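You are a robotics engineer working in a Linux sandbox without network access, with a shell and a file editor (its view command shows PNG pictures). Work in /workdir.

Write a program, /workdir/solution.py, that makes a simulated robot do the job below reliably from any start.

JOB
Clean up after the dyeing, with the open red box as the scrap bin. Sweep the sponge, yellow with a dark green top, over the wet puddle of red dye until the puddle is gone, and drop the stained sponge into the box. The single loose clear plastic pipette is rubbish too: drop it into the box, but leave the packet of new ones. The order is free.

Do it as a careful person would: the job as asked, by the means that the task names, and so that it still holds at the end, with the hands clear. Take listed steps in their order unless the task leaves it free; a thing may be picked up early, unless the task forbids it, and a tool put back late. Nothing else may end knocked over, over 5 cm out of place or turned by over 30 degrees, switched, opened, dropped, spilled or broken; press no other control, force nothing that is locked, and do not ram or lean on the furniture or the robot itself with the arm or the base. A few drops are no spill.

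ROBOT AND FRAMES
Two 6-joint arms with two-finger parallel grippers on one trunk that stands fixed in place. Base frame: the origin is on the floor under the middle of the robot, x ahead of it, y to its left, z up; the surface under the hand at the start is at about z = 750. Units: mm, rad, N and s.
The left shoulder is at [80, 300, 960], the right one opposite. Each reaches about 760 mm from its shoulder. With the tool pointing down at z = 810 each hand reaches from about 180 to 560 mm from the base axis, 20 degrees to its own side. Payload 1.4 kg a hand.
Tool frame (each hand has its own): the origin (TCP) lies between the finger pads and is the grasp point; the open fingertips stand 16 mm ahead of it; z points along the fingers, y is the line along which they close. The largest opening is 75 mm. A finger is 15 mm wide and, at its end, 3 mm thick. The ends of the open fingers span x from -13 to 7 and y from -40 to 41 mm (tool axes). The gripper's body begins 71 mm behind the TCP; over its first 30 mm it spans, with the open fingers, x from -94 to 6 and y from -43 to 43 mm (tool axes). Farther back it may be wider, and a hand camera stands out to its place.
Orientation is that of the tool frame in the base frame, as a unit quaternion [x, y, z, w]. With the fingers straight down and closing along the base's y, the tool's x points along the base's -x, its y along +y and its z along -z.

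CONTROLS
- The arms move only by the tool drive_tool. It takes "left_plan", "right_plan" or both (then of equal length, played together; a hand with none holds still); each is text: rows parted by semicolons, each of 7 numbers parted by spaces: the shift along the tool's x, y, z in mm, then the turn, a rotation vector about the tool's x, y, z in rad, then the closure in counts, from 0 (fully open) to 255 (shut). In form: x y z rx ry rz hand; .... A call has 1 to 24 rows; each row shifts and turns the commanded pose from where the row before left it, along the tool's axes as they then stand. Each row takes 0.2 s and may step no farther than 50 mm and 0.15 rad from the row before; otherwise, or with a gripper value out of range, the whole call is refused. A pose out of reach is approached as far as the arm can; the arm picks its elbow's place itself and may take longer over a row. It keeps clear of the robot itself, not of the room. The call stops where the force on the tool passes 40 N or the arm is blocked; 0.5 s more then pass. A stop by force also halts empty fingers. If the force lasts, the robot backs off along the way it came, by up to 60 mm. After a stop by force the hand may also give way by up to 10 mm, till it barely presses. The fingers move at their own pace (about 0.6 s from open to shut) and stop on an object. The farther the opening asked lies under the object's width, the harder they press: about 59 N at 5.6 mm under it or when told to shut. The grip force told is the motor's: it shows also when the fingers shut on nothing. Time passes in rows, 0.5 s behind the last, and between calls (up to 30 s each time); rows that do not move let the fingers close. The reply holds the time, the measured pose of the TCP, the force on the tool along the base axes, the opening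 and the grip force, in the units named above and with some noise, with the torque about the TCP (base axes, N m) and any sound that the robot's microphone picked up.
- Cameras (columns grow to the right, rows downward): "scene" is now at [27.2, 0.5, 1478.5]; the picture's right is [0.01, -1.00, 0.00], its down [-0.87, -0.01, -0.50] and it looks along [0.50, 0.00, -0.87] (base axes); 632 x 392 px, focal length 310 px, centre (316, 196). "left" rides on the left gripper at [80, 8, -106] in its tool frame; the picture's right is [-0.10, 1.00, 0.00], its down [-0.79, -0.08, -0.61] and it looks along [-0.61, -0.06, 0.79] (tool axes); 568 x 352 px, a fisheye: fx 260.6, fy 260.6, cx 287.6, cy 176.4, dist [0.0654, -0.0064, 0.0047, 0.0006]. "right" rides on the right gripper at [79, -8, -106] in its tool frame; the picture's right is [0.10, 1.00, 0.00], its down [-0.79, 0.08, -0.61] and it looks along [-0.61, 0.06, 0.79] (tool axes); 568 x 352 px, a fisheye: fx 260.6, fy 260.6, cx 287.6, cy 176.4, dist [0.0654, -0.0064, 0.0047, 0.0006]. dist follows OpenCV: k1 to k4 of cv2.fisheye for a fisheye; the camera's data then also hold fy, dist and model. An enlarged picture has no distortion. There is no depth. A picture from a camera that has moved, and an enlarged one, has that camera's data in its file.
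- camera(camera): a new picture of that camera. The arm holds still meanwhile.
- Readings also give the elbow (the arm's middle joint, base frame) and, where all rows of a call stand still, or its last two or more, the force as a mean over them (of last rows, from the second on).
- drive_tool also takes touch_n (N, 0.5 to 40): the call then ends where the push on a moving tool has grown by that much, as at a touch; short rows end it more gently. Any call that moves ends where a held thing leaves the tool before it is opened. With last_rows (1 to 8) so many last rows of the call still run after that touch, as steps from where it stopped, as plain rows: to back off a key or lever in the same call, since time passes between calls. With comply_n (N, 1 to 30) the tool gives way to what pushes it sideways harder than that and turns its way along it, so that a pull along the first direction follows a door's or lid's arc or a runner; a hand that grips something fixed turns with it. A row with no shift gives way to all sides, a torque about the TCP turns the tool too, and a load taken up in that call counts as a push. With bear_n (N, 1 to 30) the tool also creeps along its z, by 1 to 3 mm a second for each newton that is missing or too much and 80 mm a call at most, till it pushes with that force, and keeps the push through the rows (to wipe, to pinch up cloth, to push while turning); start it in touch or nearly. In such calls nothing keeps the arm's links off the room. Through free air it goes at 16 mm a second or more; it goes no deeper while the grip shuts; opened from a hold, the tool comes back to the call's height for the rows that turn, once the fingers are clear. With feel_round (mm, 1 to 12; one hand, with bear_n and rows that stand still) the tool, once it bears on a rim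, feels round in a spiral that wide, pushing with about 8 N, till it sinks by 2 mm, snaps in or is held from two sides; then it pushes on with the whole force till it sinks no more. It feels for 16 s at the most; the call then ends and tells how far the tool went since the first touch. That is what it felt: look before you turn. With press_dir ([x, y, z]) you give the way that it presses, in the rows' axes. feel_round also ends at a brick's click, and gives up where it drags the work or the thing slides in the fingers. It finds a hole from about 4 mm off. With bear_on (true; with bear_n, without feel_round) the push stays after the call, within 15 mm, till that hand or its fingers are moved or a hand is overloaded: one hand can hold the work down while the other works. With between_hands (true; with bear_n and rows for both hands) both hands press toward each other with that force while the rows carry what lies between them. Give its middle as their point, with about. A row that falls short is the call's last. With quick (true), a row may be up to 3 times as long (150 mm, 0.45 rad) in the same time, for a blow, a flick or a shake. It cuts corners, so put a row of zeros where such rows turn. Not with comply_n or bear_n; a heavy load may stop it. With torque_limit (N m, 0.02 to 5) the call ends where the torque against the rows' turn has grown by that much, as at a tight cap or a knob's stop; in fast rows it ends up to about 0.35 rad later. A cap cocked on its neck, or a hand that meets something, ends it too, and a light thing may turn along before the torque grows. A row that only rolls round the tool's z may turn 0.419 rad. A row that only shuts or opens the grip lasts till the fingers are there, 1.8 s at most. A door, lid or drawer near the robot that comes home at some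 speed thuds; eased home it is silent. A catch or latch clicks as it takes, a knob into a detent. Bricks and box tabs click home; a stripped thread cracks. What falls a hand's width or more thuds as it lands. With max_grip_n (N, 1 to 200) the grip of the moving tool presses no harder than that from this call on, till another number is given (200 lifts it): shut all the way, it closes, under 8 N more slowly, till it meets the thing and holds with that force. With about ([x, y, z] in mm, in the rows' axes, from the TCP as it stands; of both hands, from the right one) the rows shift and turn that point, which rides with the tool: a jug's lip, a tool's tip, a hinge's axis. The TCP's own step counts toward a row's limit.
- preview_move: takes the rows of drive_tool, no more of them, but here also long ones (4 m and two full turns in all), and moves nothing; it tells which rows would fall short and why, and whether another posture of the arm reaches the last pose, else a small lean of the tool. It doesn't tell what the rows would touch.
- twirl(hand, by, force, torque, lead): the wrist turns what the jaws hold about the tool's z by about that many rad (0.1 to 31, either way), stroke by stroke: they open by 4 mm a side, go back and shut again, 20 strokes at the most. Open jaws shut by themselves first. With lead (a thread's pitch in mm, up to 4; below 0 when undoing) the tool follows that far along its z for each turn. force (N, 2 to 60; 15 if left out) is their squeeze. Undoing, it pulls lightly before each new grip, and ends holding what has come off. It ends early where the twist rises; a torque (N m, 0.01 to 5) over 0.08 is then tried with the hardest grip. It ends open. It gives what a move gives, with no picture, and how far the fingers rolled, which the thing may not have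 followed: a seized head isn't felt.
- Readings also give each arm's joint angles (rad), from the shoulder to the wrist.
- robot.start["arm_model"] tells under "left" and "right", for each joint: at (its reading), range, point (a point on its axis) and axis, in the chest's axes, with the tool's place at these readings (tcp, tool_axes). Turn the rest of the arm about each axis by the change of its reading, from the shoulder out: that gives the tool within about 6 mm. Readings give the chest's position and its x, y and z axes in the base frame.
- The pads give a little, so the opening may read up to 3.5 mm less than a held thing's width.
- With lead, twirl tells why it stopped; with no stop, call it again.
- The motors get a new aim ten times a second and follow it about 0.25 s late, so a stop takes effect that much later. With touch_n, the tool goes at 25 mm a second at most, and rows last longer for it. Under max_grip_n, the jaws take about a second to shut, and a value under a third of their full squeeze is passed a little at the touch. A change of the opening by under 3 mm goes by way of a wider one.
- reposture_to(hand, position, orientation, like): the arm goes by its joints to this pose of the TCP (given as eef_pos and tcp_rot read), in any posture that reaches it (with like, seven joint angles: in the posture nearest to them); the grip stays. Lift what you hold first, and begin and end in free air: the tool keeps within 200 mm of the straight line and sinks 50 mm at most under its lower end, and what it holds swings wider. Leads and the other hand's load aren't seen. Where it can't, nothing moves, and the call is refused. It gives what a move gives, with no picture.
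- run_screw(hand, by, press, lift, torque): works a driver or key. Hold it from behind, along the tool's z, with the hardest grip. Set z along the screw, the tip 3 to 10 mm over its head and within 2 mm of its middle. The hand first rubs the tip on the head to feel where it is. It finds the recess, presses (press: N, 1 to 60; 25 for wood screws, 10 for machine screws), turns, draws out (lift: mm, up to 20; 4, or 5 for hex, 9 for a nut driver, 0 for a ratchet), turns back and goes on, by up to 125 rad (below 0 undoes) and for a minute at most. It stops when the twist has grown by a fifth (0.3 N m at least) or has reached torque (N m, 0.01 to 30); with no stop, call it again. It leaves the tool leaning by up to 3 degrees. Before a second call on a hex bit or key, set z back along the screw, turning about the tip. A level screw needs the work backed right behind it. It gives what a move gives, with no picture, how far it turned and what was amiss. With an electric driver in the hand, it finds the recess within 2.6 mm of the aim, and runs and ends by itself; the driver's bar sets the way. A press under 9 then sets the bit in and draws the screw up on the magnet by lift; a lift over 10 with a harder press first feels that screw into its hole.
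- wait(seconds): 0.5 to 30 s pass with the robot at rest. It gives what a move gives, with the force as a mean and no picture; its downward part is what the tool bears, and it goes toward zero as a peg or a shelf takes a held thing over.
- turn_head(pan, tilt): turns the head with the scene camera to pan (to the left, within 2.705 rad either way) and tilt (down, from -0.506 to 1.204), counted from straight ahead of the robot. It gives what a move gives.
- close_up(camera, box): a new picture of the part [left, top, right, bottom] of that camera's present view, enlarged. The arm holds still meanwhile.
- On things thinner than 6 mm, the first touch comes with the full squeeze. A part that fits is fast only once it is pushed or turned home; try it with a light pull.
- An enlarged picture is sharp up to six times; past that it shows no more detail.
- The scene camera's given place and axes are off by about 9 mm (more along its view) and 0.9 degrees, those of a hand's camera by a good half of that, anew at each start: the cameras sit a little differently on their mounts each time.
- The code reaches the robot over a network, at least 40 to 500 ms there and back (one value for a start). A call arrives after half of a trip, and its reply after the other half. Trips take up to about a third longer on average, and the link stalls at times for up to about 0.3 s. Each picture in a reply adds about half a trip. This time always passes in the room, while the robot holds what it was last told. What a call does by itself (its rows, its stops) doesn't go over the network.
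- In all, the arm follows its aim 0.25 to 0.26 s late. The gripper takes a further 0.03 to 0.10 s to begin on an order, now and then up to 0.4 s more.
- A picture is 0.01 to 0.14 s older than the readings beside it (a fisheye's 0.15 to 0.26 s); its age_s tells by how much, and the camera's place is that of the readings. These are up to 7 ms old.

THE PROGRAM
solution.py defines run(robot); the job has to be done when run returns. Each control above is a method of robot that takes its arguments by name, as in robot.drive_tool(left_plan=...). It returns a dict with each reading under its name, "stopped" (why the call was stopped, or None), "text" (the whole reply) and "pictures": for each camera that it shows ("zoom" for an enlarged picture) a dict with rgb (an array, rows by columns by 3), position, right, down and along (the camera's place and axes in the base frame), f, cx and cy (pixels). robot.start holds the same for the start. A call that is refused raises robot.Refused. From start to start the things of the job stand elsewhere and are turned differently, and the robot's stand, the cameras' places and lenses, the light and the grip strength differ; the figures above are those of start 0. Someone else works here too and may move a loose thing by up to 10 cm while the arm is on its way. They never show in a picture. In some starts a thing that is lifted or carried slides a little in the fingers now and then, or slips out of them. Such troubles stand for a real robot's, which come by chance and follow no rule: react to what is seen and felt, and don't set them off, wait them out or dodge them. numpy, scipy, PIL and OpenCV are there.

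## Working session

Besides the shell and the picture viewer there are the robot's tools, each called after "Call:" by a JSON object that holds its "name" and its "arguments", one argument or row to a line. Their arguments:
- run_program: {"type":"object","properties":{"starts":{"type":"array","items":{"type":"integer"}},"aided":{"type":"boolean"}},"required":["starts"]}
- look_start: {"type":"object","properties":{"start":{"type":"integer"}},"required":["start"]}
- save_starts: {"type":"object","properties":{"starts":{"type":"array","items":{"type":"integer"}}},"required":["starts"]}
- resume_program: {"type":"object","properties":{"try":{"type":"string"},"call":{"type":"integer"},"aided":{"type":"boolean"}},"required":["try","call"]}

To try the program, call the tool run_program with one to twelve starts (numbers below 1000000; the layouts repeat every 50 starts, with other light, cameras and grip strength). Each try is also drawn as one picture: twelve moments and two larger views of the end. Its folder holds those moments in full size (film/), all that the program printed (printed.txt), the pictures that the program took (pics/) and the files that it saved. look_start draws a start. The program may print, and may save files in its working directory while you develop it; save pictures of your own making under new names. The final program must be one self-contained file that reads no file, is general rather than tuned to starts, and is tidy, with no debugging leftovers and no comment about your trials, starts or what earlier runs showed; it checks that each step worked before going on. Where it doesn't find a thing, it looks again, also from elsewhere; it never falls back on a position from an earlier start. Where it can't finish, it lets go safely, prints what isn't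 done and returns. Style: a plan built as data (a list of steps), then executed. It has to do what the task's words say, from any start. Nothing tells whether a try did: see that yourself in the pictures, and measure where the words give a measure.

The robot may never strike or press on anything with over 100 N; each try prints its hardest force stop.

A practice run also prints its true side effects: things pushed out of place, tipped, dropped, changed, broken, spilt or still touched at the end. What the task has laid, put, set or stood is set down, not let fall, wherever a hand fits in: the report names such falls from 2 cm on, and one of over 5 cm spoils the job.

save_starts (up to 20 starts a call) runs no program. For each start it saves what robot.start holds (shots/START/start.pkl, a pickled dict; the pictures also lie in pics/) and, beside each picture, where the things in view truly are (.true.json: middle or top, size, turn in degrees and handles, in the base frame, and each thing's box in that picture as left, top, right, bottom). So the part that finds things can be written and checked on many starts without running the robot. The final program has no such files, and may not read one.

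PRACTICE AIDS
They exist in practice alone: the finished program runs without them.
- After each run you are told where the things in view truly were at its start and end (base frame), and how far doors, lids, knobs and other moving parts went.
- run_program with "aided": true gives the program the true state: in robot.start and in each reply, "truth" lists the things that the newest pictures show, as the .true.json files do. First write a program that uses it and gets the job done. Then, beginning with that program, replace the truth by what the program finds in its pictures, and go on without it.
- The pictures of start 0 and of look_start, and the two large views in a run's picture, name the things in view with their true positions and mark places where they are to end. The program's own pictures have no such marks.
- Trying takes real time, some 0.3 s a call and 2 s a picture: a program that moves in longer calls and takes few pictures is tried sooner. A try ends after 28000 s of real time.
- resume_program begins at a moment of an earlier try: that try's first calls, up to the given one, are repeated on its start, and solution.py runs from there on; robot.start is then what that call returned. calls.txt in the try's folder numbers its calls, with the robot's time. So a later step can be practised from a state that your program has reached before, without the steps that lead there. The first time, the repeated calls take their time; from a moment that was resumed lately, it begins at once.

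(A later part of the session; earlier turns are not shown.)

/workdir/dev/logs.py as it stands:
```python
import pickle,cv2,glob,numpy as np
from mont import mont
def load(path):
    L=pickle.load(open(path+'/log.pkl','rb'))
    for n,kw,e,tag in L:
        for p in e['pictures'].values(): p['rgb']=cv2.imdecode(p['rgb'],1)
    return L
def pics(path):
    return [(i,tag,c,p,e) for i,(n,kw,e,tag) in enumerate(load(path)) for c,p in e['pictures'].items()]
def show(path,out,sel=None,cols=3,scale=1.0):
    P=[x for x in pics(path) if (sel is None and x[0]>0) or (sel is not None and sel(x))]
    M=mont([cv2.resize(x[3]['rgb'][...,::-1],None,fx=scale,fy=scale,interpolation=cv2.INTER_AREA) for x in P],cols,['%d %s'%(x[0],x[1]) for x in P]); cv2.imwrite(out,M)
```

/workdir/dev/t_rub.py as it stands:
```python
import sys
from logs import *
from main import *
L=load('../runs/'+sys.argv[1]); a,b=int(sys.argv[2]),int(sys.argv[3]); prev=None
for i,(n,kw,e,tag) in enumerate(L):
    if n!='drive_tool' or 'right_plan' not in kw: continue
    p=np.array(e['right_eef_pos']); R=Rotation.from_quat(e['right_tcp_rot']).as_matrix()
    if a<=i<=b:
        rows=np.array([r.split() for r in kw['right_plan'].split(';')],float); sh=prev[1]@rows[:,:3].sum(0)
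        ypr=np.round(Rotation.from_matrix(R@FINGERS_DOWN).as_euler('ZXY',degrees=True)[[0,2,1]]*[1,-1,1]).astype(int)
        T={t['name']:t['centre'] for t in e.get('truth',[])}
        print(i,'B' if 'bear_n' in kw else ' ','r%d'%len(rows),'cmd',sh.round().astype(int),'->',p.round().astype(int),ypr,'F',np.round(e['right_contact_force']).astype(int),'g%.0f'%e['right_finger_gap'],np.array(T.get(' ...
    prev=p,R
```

Call:
{"name": "run_program", "arguments": {
  "starts": [123,127,130,133,104,114],
  "aided": true
}}

```text
start 123: the program ran to its end; ended at 414 s after 175 calls; force stops 0; side effects: none; picture: runs/027_start123/film.png
truly, at the start (base frame, mm): sponge middle [420.0, -130.0, 766.0]; gift box middle [577.0, -74.0, 798.0], turned -1.0 degrees; pipette middle [544.0, 212.0, 758.0], turned 33.0 degrees; spice mould middle [475.0, 375.0, 760.0], turned -90.0 degrees; place mat middle [527.0, 249.0, 751.0], turned -90.0 degrees; square glass middle [560.0, 301.0, 780.0], turned -93.0 degrees; wooden wick holder middle [548.0, 235.0, 752.0], turned 38.0 degrees; paper cup middle [592.0, 389.0, 796.0], turned 108.0 degrees; melting pot middle [538.0, 118.0, 773.0], turned -89.0 degrees; long candle wick middle [632.0, 284.0, 757.0], turned -85.0 degrees; short candle wick middle [730.0, -304.0, 756.0], turned 0.0 degrees; short candle wick middle [730.0, -330.0, 756.0], turned 3.0 degrees; short candle wick middle [730.0, -355.0, 756.0], turned 6.0 degrees; paper towel middle [471.0, 644.0, 751.0], its own corners [[362.0, 533.0, 754.0], [578.0, 531.0, 753.0], [580.0, 756.0, 757.0], [364.0, 758.0, 754.0]], 100% lying open; wooden wick holder middle [740.0, -415.0, 751.0], turned -2.0 degrees; taper candle middle [763.0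, 197.0, 962.0], turned -90.0 degrees
truly, at the end (base frame, mm): sponge middle [573.0, -79.0, 777.0]; gift box middle [577.0, -74.0, 798.0], turned -1.0 degrees; pipette middle [580.0, -74.0, 760.0], turned -51.0 degrees; spice mould middle [475.0, 376.0, 760.0], turned -91.0 degrees; paper towel middle [471.0, 644.0, 751.0], its own corners [[362.0, 533.0, 754.0], [578.0, 531.0, 753.0], [580.0, 756.0, 757.0], [364.0, 758.0, 754.0]], 100% lying open; paper cup middle [592.0, 389.0, 796.0], turned 108.0 degrees; paper towel middle [481.0, 655.0, 750.0], its own corners [[421.0, 512.0, 750.0], [627.0, 602.0, 750.0], [541.0, 799.0, 752.0], [335.0, 709.0, 748.0]], 100% lying open; square glass middle [560.0, 301.0, 780.0], turned -93.0 degrees; fragrance bottle cap middle [618.0, 454.0, 806.0], turned -98.0 degrees; place mat middle [528.0, 250.0, 751.0], turned -90.0 degrees; fragrance bottle middle [618.0, 454.0, 780.0], turned -98.0 degrees; wooden wick holder middle [549.0, 235.0, 752.0], turned 38.0 degrees; long candle wick middle [633.0, 284.0, 757.0], turned -85.0 degrees
find the box: done
drop the pipette into the box: the pipette is not where it was
drop the pipette into the box: done
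move the hands clear: done
wipe up the puddle: done
drop the sponge into the box: done
move the hands clear: done

start 127: the program ran to its end; ended at 279 s after 128 calls; force stops 0; side effects: none; picture: runs/027_start127/film.png
truly, at the start (base frame, mm): sponge middle [422.0, -87.0, 766.0]; gift box middle [578.0, -112.0, 798.0], turned -95.0 degrees; pipette middle [494.0, 212.0, 758.0], turned 33.0 degrees; spice mould middle [425.0, 375.0, 760.0], turned -90.0 degrees; square glass middle [510.0, 301.0, 780.0], turned -93.0 degrees; place mat middle [477.0, 249.0, 751.0], turned -90.0 degrees; wooden wick holder middle [498.0, 235.0, 752.0], turned 38.0 degrees; paper cup middle [542.0, 389.0, 796.0], turned 108.0 degrees; long candle wick middle [582.0, 284.0, 757.0], turned -85.0 degrees; melting pot middle [488.0, 118.0, 773.0], turned -89.0 degrees; short candle wick middle [680.0, -304.0, 756.0], turned 0.0 degrees; short candle wick middle [680.0, -330.0, 756.0], turned 3.0 degrees; short candle wick middle [680.0, -355.0, 756.0], turned 6.0 degrees; taper candle middle [713.0, 197.0, 962.0], turned -90.0 degrees; leaf mould middle [708.0, 365.0, 755.0], turned -50.0 degrees; wooden wick holder middle [690.0, -415.0, 751.0], turned -2.0 degrees
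truly, at the end (base frame, mm): sponge middle [575.0, -70.0, 786.0]; gift box middle [578.0, -112.0, 798.0], turned -95.0 degrees; pipette middle [580.0, -151.0, 806.0], turned -28.0 degrees; spice mould middle [426.0, 371.0, 760.0], turned -90.0 degrees; paper towel middle [421.0, 644.0, 751.0], its own corners [[312.0, 533.0, 754.0], [528.0, 531.0, 753.0], [530.0, 756.0, 757.0], [314.0, 758.0, 754.0]], 100% lying open; paper cup middle [543.0, 386.0, 796.0], turned 108.0 degrees; paper towel middle [431.0, 655.0, 750.0], its own corners [[371.0, 512.0, 750.0], [577.0, 602.0, 750.0], [491.0, 799.0, 752.0], [285.0, 709.0, 748.0]], 100% lying open; fragrance bottle cap middle [568.0, 451.0, 806.0], turned -98.0 degrees; square glass middle [511.0, 298.0, 780.0], turned -92.0 degrees; fragrance bottle middle [568.0, 451.0, 780.0], turned -98.0 degrees; place mat middle [480.0, 246.0, 751.0], turned -90.0 degrees; wooden wick holder middle [501.0, 232.0, 752.0], turned 39.0 degrees; long candle wick middle [584.0, 281.0, 757.0], turned -84.0 degrees; candle tin middle [650.0, -530.0, 773.0], turned -90.0 degrees; melting pot middle [491.0, 116.0, 773.0], turned -89.0 degrees; short candle wick middle [680.0, -355.0, 756.0], turned 6.0 degrees
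find the box: done
drop the pipette into the box: done
move the hands clear: done
wipe up the puddle: done
drop the sponge into the box: done
move the hands clear: done

start 130: the program ran to its end; ended at 312 s after 176 calls; force stops 0; side effects: none; picture: runs/027_start130/film.png
truly, at the start (base frame, mm): sponge middle [487.0, -74.0, 766.0]; gift box middle [700.0, -213.0, 798.0], turned 56.0 degrees; pipette middle [594.0, 162.0, 758.0], turned 33.0 degrees; spice mould middle [525.0, 325.0, 760.0], turned -90.0 degrees; square glass middle [610.0, 251.0, 780.0], turned -93.0 degrees; place mat middle [577.0, 199.0, 751.0], turned -90.0 degrees; paper cup middle [642.0, 339.0, 796.0], turned 108.0 degrees; wooden wick holder middle [598.0, 185.0, 752.0], turned 38.0 degrees; fragrance bottle cap middle [667.0, 404.0, 806.0], turned -98.0 degrees; fragrance bottle middle [667.0, 404.0, 780.0], turned -98.0 degrees; long candle wick middle [682.0, 234.0, 757.0], turned -85.0 degrees; melting pot middle [588.0, 68.0, 773.0], turned -89.0 degrees; paper towel middle [521.0, 594.0, 751.0], its own corners [[412.0, 483.0, 754.0], [628.0, 481.0, 753.0], [630.0, 706.0, 757.0], [414.0, 708.0, 754.0]], 100% lying open; paper towel middle [531.0, 605.0, 750.0], its own corners [[471.0, 462.0, 750.0], [677.0, 552.0, 750.0], [591.0, 749.0, 752.0], [385.0, 659.0, 748.0]], 100% lying open; short candle wick middle [780.0, -354.0, 756.0], turned 0.0 degrees; short candle wick middle [780.0, -380.0, 756.0], turned 3.0 degrees
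truly, at the end (base frame, mm): sponge middle [708.0, -213.0, 777.0]; gift box middle [700.0, -213.0, 798.0], turned 56.0 degrees; pipette middle [693.0, -207.0, 760.0], turned 17.0 degrees; spice mould middle [527.0, 322.0, 760.0], turned -90.0 degrees; paper towel middle [521.0, 594.0, 751.0], its own corners [[412.0, 483.0, 754.0], [628.0, 481.0, 753.0], [630.0, 706.0, 757.0], [414.0, 708.0, 754.0]], 100% lying open; paper towel middle [531.0, 605.0, 750.0], its own corners [[471.0, 462.0, 750.0], [677.0, 552.0, 750.0], [591.0, 749.0, 752.0], [385.0, 659.0, 748.0]], 100% lying open; paper cup middle [643.0, 337.0, 796.0], turned 109.0 degrees; fragrance bottle cap middle [668.0, 402.0, 806.0], turned -97.0 degrees; square glass middle [612.0, 248.0, 780.0], turned -92.0 degrees; fragrance bottle middle [668.0, 402.0, 780.0], turned -97.0 degrees; place mat middle [580.0, 196.0, 751.0], turned -90.0 degrees
find the box: done
drop the pipette into the box: done
move the hands clear: done
wipe up the puddle: done
drop the sponge into the box: done
move the hands clear: done

start 133: the program ran to its end; ended at 253 s after 125 calls; force stops 0; side effects: none; picture: runs/027_start133/film.png
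truly, at the start (base frame, mm): sponge middle [331.0, -90.0, 766.0]; gift box middle [487.0, -79.0, 798.0], turned -4.0 degrees; pipette middle [494.0, 212.0, 758.0], turned 33.0 degrees; spice mould middle [425.0, 375.0, 760.0], turned -90.0 degrees; square glass middle [510.0, 301.0, 780.0], turned -93.0 degrees; place mat middle [477.0, 249.0, 751.0], turned -90.0 degrees; wooden wick holder middle [498.0, 235.0, 752.0], turned 38.0 degrees; paper cup middle [542.0, 389.0, 796.0], turned 108.0 degrees; long candle wick middle [582.0, 284.0, 757.0], turned -85.0 degrees; melting pot middle [488.0, 118.0, 773.0], turned -89.0 degrees; fragrance bottle cap middle [567.0, 454.0, 806.0], turned -98.0 degrees; fragrance bottle middle [567.0, 454.0, 780.0], turned -98.0 degrees; short candle wick middle [680.0, -304.0, 756.0], turned 0.0 degrees; short candle wick middle [680.0, -330.0, 756.0], turned 3.0 degrees; short candle wick middle [680.0, -355.0, 756.0], turned 6.0 degrees; taper candle middle [713.0, 197.0, 962.0], turned -90.0 degrees
truly, at the end (base frame, mm): sponge middle [505.0, -87.0, 777.0]; gift box middle [487.0, -79.0, 798.0], turned -4.0 degrees; pipette middle [491.0, -80.0, 760.0], turned -54.0 degrees; spice mould middle [426.0, 372.0, 760.0], turned -90.0 degrees; paper towel middle [421.0, 644.0, 751.0], its own corners [[312.0, 533.0, 754.0], [528.0, 531.0, 753.0], [530.0, 756.0, 757.0], [314.0, 758.0, 754.0]], 100% lying open; paper cup middle [543.0, 386.0, 796.0], turned 108.0 degrees; paper towel middle [431.0, 655.0, 750.0], its own corners [[371.0, 512.0, 750.0], [577.0, 602.0, 750.0], [491.0, 799.0, 752.0], [285.0, 709.0, 748.0]], 100% lying open; fragrance bottle cap middle [568.0, 451.0, 806.0], turned -98.0 degrees; square glass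 middle [511.0, 298.0, 780.0], turned -92.0 degrees; fragrance bottle middle [568.0, 451.0, 780.0], turned -98.0 degrees; place mat middle [479.0, 246.0, 751.0], turned -90.0 degrees; wooden wick holder middle [500.0, 232.0, 752.0], turned 39.0 degrees; long candle wick middle [584.0, 282.0, 757.0], turned -84.0 degrees; candle tin middle [650.0, -530.0, 773.0], turned -90.0 degrees; melting pot middle [491.0, 117.0, 773.0], turned -89.0 degrees; short candle wick middle [680.0, -355.0, 756.0], turned 6.0 degrees
find the box: done
drop the pipette into the box: done
move the hands clear: done
wipe up the puddle: done
drop the sponge into the box: done
move the hands clear: done

start 104: the program ran to its end; ended at 257 s after 150 calls; force stops 0; side effects: none; picture: runs/027_start104/film.png
truly, at the start (base frame, mm): sponge middle [382.0, -43.0, 766.0]; gift box middle [566.0, -103.0, 798.0], turned 108.0 degrees; pipette middle [494.0, 212.0, 758.0], turned 33.0 degrees; spice mould middle [425.0, 375.0, 760.0], turned -90.0 degrees; square glass middle [510.0, 301.0, 780.0], turned -93.0 degrees; place mat middle [477.0, 249.0, 751.0], turned -90.0 degrees; wooden wick holder middle [498.0, 235.0, 752.0], turned 38.0 degrees; paper cup middle [542.0, 389.0, 796.0], turned 108.0 degrees; long candle wick middle [582.0, 284.0, 757.0], turned -85.0 degrees; melting pot middle [488.0, 118.0, 773.0], turned -89.0 degrees; fragrance bottle middle [567.0, 454.0, 780.0], turned -98.0 degrees; short candle wick middle [680.0, -304.0, 756.0], turned 0.0 degrees; short candle wick middle [680.0, -330.0, 756.0], turned 3.0 degrees; short candle wick middle [680.0, -355.0, 756.0], turned 6.0 degrees; taper candle middle [713.0, 197.0, 962.0],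 turned -90.0 degrees; wooden wick holder middle [690.0, -415.0, 751.0], turned -2.0 degrees
truly, at the end (base frame, mm): sponge middle [553.0, -102.0, 778.0]; gift box middle [565.0, -101.0, 798.0], turned 108.0 degrees; pipette middle [574.0, -98.0, 761.0], turned -31.0 degrees; spice mould middle [426.0, 371.0, 760.0], turned -90.0 degrees; paper towel middle [421.0, 644.0, 751.0], its own corners [[312.0, 533.0, 754.0], [528.0, 531.0, 753.0], [530.0, 756.0, 757.0], [314.0, 758.0, 754.0]], 100% lying open; paper cup middle [543.0, 385.0, 796.0], turned 108.0 degrees; paper towel middle [431.0, 655.0, 750.0], its own corners [[371.0, 512.0, 750.0], [577.0, 602.0, 750.0], [491.0, 799.0, 752.0], [285.0, 709.0, 748.0]], 100% lying open; fragrance bottle cap middle [568.0, 450.0, 806.0], turned -98.0 degrees; square glass middle [511.0, 297.0, 780.0], turned -92.0 degrees; fragrance bottle middle [568.0, 450.0, 780.0], turned -98.0 degrees; place mat middle [480.0, 245.0, 751.0], turned -90.0 degrees; wooden wick holder middle [501.0, 231.0, 752.0], turned 39.0 degrees; long candle wick middle [584.0, 281.0, 757.0], turned -84.0 degrees; candle tin middle [650.0, -530.0, 773.0], turned -90.0 degrees; melting pot middle [491.0, 116.0, 773.0], turned -89.0 degrees; short candle wick middle [680.0, -355.0, 756.0], turned 6.0 degrees
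find the box: done
drop the pipette into the box: done
move the hands clear: done
wipe up the puddle: done
drop the sponge into the box: done
move the hands clear: done

start 114: the program ran to its end; ended at 244 s after 129 calls; force stops 0; side effects: none; picture: runs/027_start114/film.png
truly, at the start (base frame, mm): sponge middle [393.0, -5.0, 766.0]; gift box middle [662.0, -32.0, 798.0], turned -24.0 degrees; pipette middle [544.0, 262.0, 758.0], turned 33.0 degrees; place mat middle [527.0, 299.0, 751.0], turned -90.0 degrees; spice mould middle [475.0, 425.0, 760.0], turned -90.0 degrees; wooden wick holder middle [548.0, 285.0, 752.0], turned 38.0 degrees; square glass middle [560.0, 351.0, 780.0], turned -93.0 degrees; melting pot middle [538.0, 168.0, 773.0], turned -89.0 degrees; paper cup middle [592.0, 439.0, 796.0], turned 108.0 degrees; long candle wick middle [632.0, 334.0, 757.0], turned -85.0 degrees; fragrance bottle cap middle [617.0, 504.0, 806.0], turned -98.0 degrees; fragrance bottle middle [617.0, 504.0, 780.0], turned -98.0 degrees; short candle wick middle [730.0, -305.0, 756.0], turned 6.0 degrees; short candle wick middle [730.0, -280.0, 756.0], turned 3.0 degrees; short candle wick middle [730.0, -254.0, 756.0], turned 0.0 degrees; candle tin middle [700.0, -480.0, 773.0], turned -90.0 degrees
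truly, at the end (base frame, mm): sponge middle [666.0, -23.0, 791.0]; gift box middle [663.0, -31.0, 798.0], turned -24.0 degrees; pipette middle [665.0, -37.0, 760.0], turned -71.0 degrees; spice mould middle [476.0, 421.0, 760.0], turned -90.0 degrees; square glass middle [561.0, 348.0, 780.0], turned -92.0 degrees; paper cup middle [593.0, 436.0, 796.0], turned 108.0 degrees; place mat middle [529.0, 296.0, 751.0], turned -90.0 degrees; paper towel middle [471.0, 694.0, 751.0], its own corners [[362.0, 583.0, 754.0], [578.0, 581.0, 753.0], [580.0, 806.0, 757.0], [364.0, 808.0, 754.0]], 100% lying open; wooden wick holder middle [550.0, 282.0, 752.0], turned 39.0 degrees; fragrance bottle cap middle [618.0, 501.0, 806.0], turned -98.0 degrees; paper towel middle [481.0, 705.0, 750.0], its own corners [[421.0, 562.0, 750.0], [627.0, 652.0, 750.0], [541.0, 849.0, 752.0], [335.0, 759.0, 748.0]], 100% lying open; fragrance bottle middle [618.0, 501.0, 780.0], turned -98.0 degrees; long candle wick middle [634.0, 332.0, 757.0], turned -84.0 degrees; melting pot middle [541.0, 166.0, 773.0], turned -89.0 degrees
find the box: done
drop the pipette into the box: done
move the hands clear: done
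wipe up the puddle: done
drop the sponge into the box: done
move the hands clear: done
```

```bash
cd /workdir/dev && python ev.py 027; for s in 123 127 130 133 104 114; do grep -h "plan_wipe\|find_stain" ../runs/027_start$s/trace.txt | cut -c1-110; echo; done
```

```text
027_start104 stain 0.025 0.016 0.016 | gaps 34 30 27 | | swings 0 relay 0
027_start114 stain 0.019 0.016 | gaps 32 28 27 | | swings 0 relay 0
027_start123 stain 0.011 0.012 | gaps 29 28 28 | 25:pip[ 15 -23   0]@straddle 53:pip[-13  21   2]@pick_pip 54:pip[  3 -10  -4]@pick_pip 77:pip[ 4 -7  0]@grip | the pipette is not where it was swings 1 relay 0
027_start127 stain 0.013 0.013 | gaps 32 26 26 | | swings 0 relay 0
027_start130 stain 0.038 0.037 | gaps 36 31 29 | 65:pip[4 9 0]@grip 170:pip[-13  -2   0]@drop_in_ | swings 0 relay 1
027_start133 stain 0.015 0.016 | gaps 31 38 28 | | swings 0 relay 0
112 t262 plan_wipe [ 498. -226.  775.] ypr[80. 21.  0.] cost 12 along 0
136 t323 find_stain None strength 0.011 mean 0.000 change -1.000
137 t323 plan_wipe [ 498. -226.  775.] ypr[80. 21.  0.] cost 12 along 0
162 t388 find_stain None strength 0.012 mean 0.000 change 0.002

64 t139 plan_wipe [ 439. -238.  775.] ypr[40. 21.  0.] cost 5 along 0
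89 t196 find_stain None strength 0.013 mean 0.001 change -1.000
90 t196 plan_wipe [ 439. -238.  775.] ypr[40. 21.  0.] cost 5 along 0
115 t254 find_stain None strength 0.013 mean 0.001 change 0.003

107 t192 plan_wipe [ 534. -273.  775.] ypr[24. 21.  0.] cost 12 along 0
134 t243 find_stain None strength 0.038 mean 0.004 change -1.000
135 t243 plan_wipe [ 534. -273.  775.] ypr[24. 21.  0.] cost 12 along 0
160 t292 find_stain None strength 0.037 mean 0.003 change 0.006

61 t118 plan_wipe [ 433. -234.  775.] ypr[82. 21.  0.] cost 26 along 0
86 t174 find_stain None strength 0.015 mean 0.002 change -1.000
87 t174 plan_wipe [ 433. -234.  775.] ypr[82. 21.  0.] cost 26 along 0
112 t230 find_stain None strength 0.016 mean 0.002 change 0.003

59 t98 plan_wipe [ 432. -213.  775.] ypr[23. 21.  0.] cost 6 along 0
84 t145 find_stain None strength 0.025 mean 0.005 change -1.000
85 t145 plan_wipe [ 432. -213.  775.] ypr[23. 21.  0.] cost 6 along 0
110 t192 find_stain None strength 0.016 mean 0.001 change 0.028
111 t192 plan_wipe [ 432. -213.  775.] ypr[23. 21.  0.] cost 6 along 0
136 t238 find_stain None strength 0.016 mean 0.001 change 0.002

64 t122 plan_wipe [ 488. -157.  775.] ypr[19. 21.  0.] cost 0 along 0
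89 t173 find_stain None strength 0.019 mean 0.001 change -1.000
90 t173 plan_wipe [ 488. -157.  775.] ypr[19. 21.  0.] cost 0 along 0
115 t222 find_stain None strength 0.016 mean -0.000 change 0.006
```

View /workdir/out/m.png

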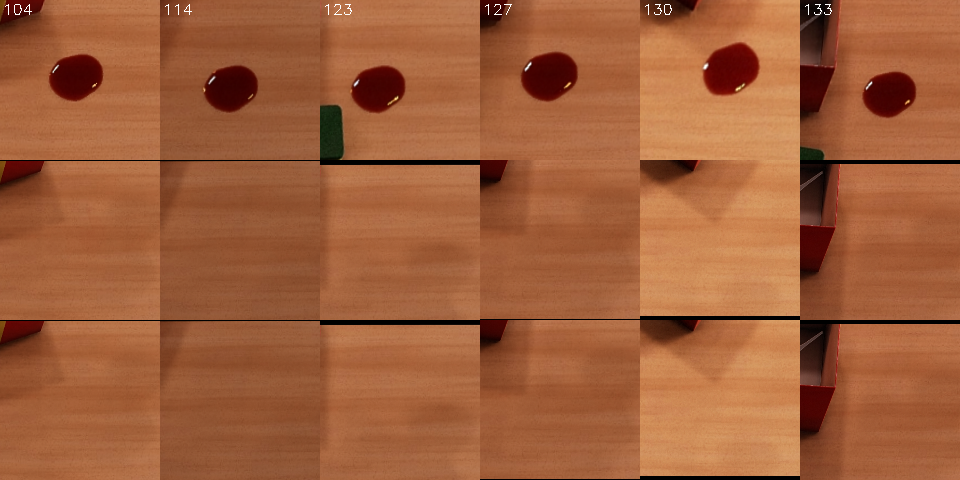

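View /workdir/runs/027_start127/film.png

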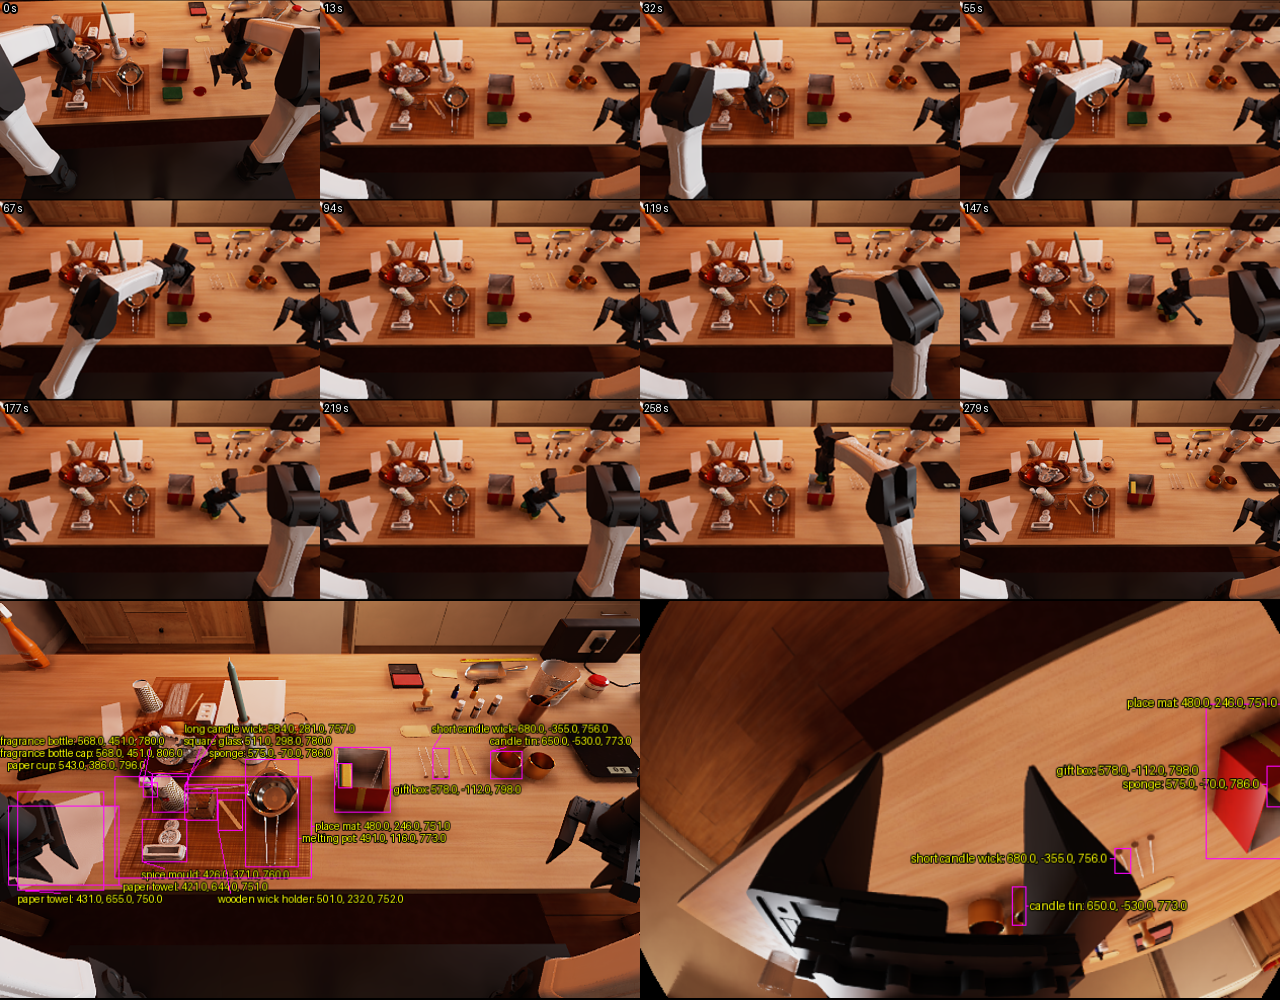

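```bash
cd /workdir/dev && cat ../runs/027_start127/trace.txt | cut -c1-170 | head -40; cat t_drop.py; python t_rub.py 027_start127 64 88
```

```text
5 t6 camera_shift [-7.1 -4.4  2.5]
8 t11 camera_shift [-4.4  4.4  0.2]
9 t11 find_box [ 591.2 -111.5  798.5] yaw 85 s 0.900 
9 t11 PRINT find the box: done
10 t11 find_box [ 591.3 -111.5  798.5] yaw 85 s 0.900 
11 t11 find_pot [529.5 127.  750. ] yaw 1 s 0.676 
11 t11 find_pipette [501.  223.6 756.3] yaw 33 s 0.847 
12 t11 find_pipette [501.2 224.  756.3] yaw 33 s 0.893 
12 t11 plan_drop [562. -79. 866.] ypr[-43.  55.   7.] cost 0 along 0
12 t11 plan_drop [ 538. -153.  891.] ypr[ 69.  -6. -36.] cost 0 along 0
12 t11 TAKER left [449. 190. 766.] ypr[33.  9.  0.] cost 11 along -58
15 t27 find_pipette [493.  211.3 756.3] yaw 32 s 0.898 
22 t37 find_pipette [495.4 212.1 756.3] yaw 32 s 0.896 
25 t44 GRIP left [443. 179. 766.] ypr[32.  9.  0.] cost 9 along -58 at [444. 178. 767.]
26 t47    gap 11.6
26 t47 plan_swing 0.0
28 t50 plan_drop [559. -94. 865.] ypr[-45.  50.   7.] cost 0 along 0
32 t58 find_box [ 585.  -127.4  798.5] yaw 83 s 0.840 
33 t60 LET GO pipette at [558. -94. 866.] gap 11.6 planned pts [ 593. -135.  899.]
35 t60    truth pipette [591.0, -135.0, 896.0] gift box [578.0, -112.0, 798.0]
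41 t73 find_box [ 585.5 -124.2  798.5] yaw 85 s 0.905 
42 t73 find_pot [526.6 116.4 750. ] yaw 3 s 0.657 
42 t73 find_pipette None
43 t73 find_pot None
43 t73 find_pipette None
44 t73 find_pot None
44 t73 find_pipette [ 743.  -143.4  756.3] yaw -92 s 0.616 
45 t73 find_pipette None
45 t73 PRINT drop the pipette into the box: done
45 t73 PRINT move the hands clear: done
46 t73 find_puddle [ 445. -246.  750.] yaw 0 s 1232.000 33.9
47 t73 find_box [ 585.3 -122.8  798.5] yaw 85 s 0.903 
48 t73 find_sponge [421.2 -98.7 766. ] yaw 89 s 0.957 [90. 60. 32.]
48 t73 sponge_grasp [ 421. -106.  775.] ypr[89. 21.  0.] cost 11 along 0
53 t117 find_sponge [421.4 -86.3 766. ] yaw 90 s 0.978 [90. 60. 32.]
53 t117 sponge_grasp [421. -94. 775.] ypr[90. 21.  0.] cost 12 along 0
55 t119 find_sponge [422.6 -87.4 766. ] yaw 90 s 0.979 [90. 60. 32.]
55 t119 sponge_grasp [423. -95. 775.] ypr[90. 21.  0.] cost 11 along 0
57 t121 find_sponge [423.  -88.3 766. ] yaw 90 s 0.971 [90. 60. 32.]
58 t124 GRIP right [423. -96. 775.] ypr[90. 21.  0.] cost 11 along 0 at [424. -94. 775.]
import sys,glob,re
import numpy as np
def vec(s): return np.array(re.split('[ ,]+',s.strip()),float)
for run in sorted(sum((glob.glob('../runs/%s_*'%a) for a in sys.argv[1:]),[])):
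    tr=open(run+'/trace.txt').read().splitlines(); out=[]
    for i,l in enumerate(tr):
        if 'LET GO' in l and i+1<len(tr) and 'gift box' in tr[i+1]:
            name=l.split()[4]; pl=vec(l.split('pts [')[1].split(']')[0])
            if pl[2]<800 or name not in tr[i+1]: continue
            t=vec(tr[i+1].split(name+' [')[1].split(']')[0]); b=vec(tr[i+1].split('box [')[1].split(']')[0])
            bb=vec([x for x in tr[:i] if 'find_box [' in x][-1].split('[')[1].split(']')[0])
            out.append('%s plan%s true%s err%s'%(name[:3],(pl-bb).round().astype(int),(t-b).round().astype(int),((t-b)-(pl-bb)).round().astype(int)))
    print(run[8:],*out)
65   r10 cmd [ 10 131 -12] -> [ 440 -241  909] [39 21 -1] F [0 0 1] g26 [ 445 -238  898] [ 578 -112] 
66   r6 cmd [  -1    2 -118] -> [ 443 -237  797] [40 22  0] F [ 1 -1  1] g26 [ 449 -233  786] [ 578 -112] 
67   r1 cmd [-4 -1 -7] -> [ 438 -238  789] [40 21  0] F [-3  0  1] g26 [ 444 -234  778] [ 578 -112] 
68 B r7 cmd [0 0 0] -> [ 441 -238  776] [40 21  0] F [-1 -1  4] g26 [ 446 -234  768] [ 578 -112] 
69 B r7 cmd [0 0 0] -> [ 441 -238  774] [40 22  0] F [-1  0  6] g26 [ 446 -234  767] [ 578 -112] 
70 B r4 cmd [-54  43   0] -> [ 415 -202  772] [39 25 -5] F [ 5 -3  4] g26 [ 424 -201  767] [ 578 -112] 
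71 B r7 cmd [  84 -104   11] -> [ 467 -276  771] [41 24  4] F [-7  3  7] g26 [ 471 -266  767] [ 578 -112] 
72 B r7 cmd [-90 100   9] -> [ 429 -208  769] [38 27 -8] F [ 5 -4  7] g26 [ 439 -208  767] [ 578 -112] 
73 B r7 cmd [  84 -103   20] -> [ 469 -267  769] [41 25  5] F [-8  6  7] g26 [ 472 -256  766] [ 578 -112] 
74 B r8 cmd [-89 110  12] -> [ 434 -196  768] [38 27 -9] F [ 5 -5  7] g26 [ 444 -197  767] [ 578 -112] 
75 B r8 cmd [  93 -108   22] -> [ 480 -262  769] [42 24  5] F [-7  5  8] g26 [ 484 -251  766] [ 578 -112] 
76 B r8 cmd [-104  101   11] -> [ 435 -196  767] [38 29 -9] F [ 6 -3  7] g26 [ 445 -196  767] [ 578 -112] 
77 B r8 cmd [  96 -108   24] -> [ 480 -260  768] [42 25  5] F [-8  5 10] g26 [ 483 -249  766] [ 578 -112] 
78 B r8 cmd [-119   89   10] -> [ 426 -206  766] [38 30 -9] F [ 6 -5  6] g26 [ 437 -205  767] [ 578 -112] 
79 B r8 cmd [  99 -106   26] -> [ 469 -269  767] [42 25  5] F [-8  6  9] g26 [ 472 -258  766] [ 578 -112] 
80 B r8 cmd [-121   88   12] -> [ 413 -217  766] [ 38  30 -10] F [ 5 -6  7] g26 [ 425 -216  767] [ 578 -112] 
81 B r8 cmd [ 102 -106   27] -> [ 456 -280  767] [42 25  6] F [-7  6  9] g26 [ 460 -269  766] [ 578 -112] 
82 B r8 cmd [-110  100   14] -> [ 408 -218  767] [38 29 -9] F [ 5 -4  9] g26 [ 418 -218  767] [ 578 -112] 
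83 B r8 cmd [ 103 -107   25] -> [ 454 -284  768] [42 25  6] F [-7  6  8] g26 [ 458 -273  766] [ 578 -112] 
84   r5 cmd [-23  72  34] -> [ 442 -242  778] [40 21  0] F [ 6 -1 -2] g26 [ 448 -239  768] [ 578 -112] 
85   r3 cmd [ 0  0 45] -> [ 434 -241  816] [40 20  0] F [-2 -1 -2] g26 [ 438 -238  805] [ 578 -112] 
86   r3 cmd [ 0  0 55] -> [ 434 -241  870] [40 20  1] F [-1 -1 -3] g26 [ 439 -237  858] [ 578 -112] 
87   r2 cmd [-1  0 39] -> [ 434 -241  910] [40 20  1] F [-1 -1 -2] g26 [ 438 -237  898] [ 578 -112] 
88   r10 cmd [ 90 -97  10] -> [ 491 -375  927] [-10  22   1] F [-7  2 -3] g26 [ 498 -376  916] [ 578 -112] 
```

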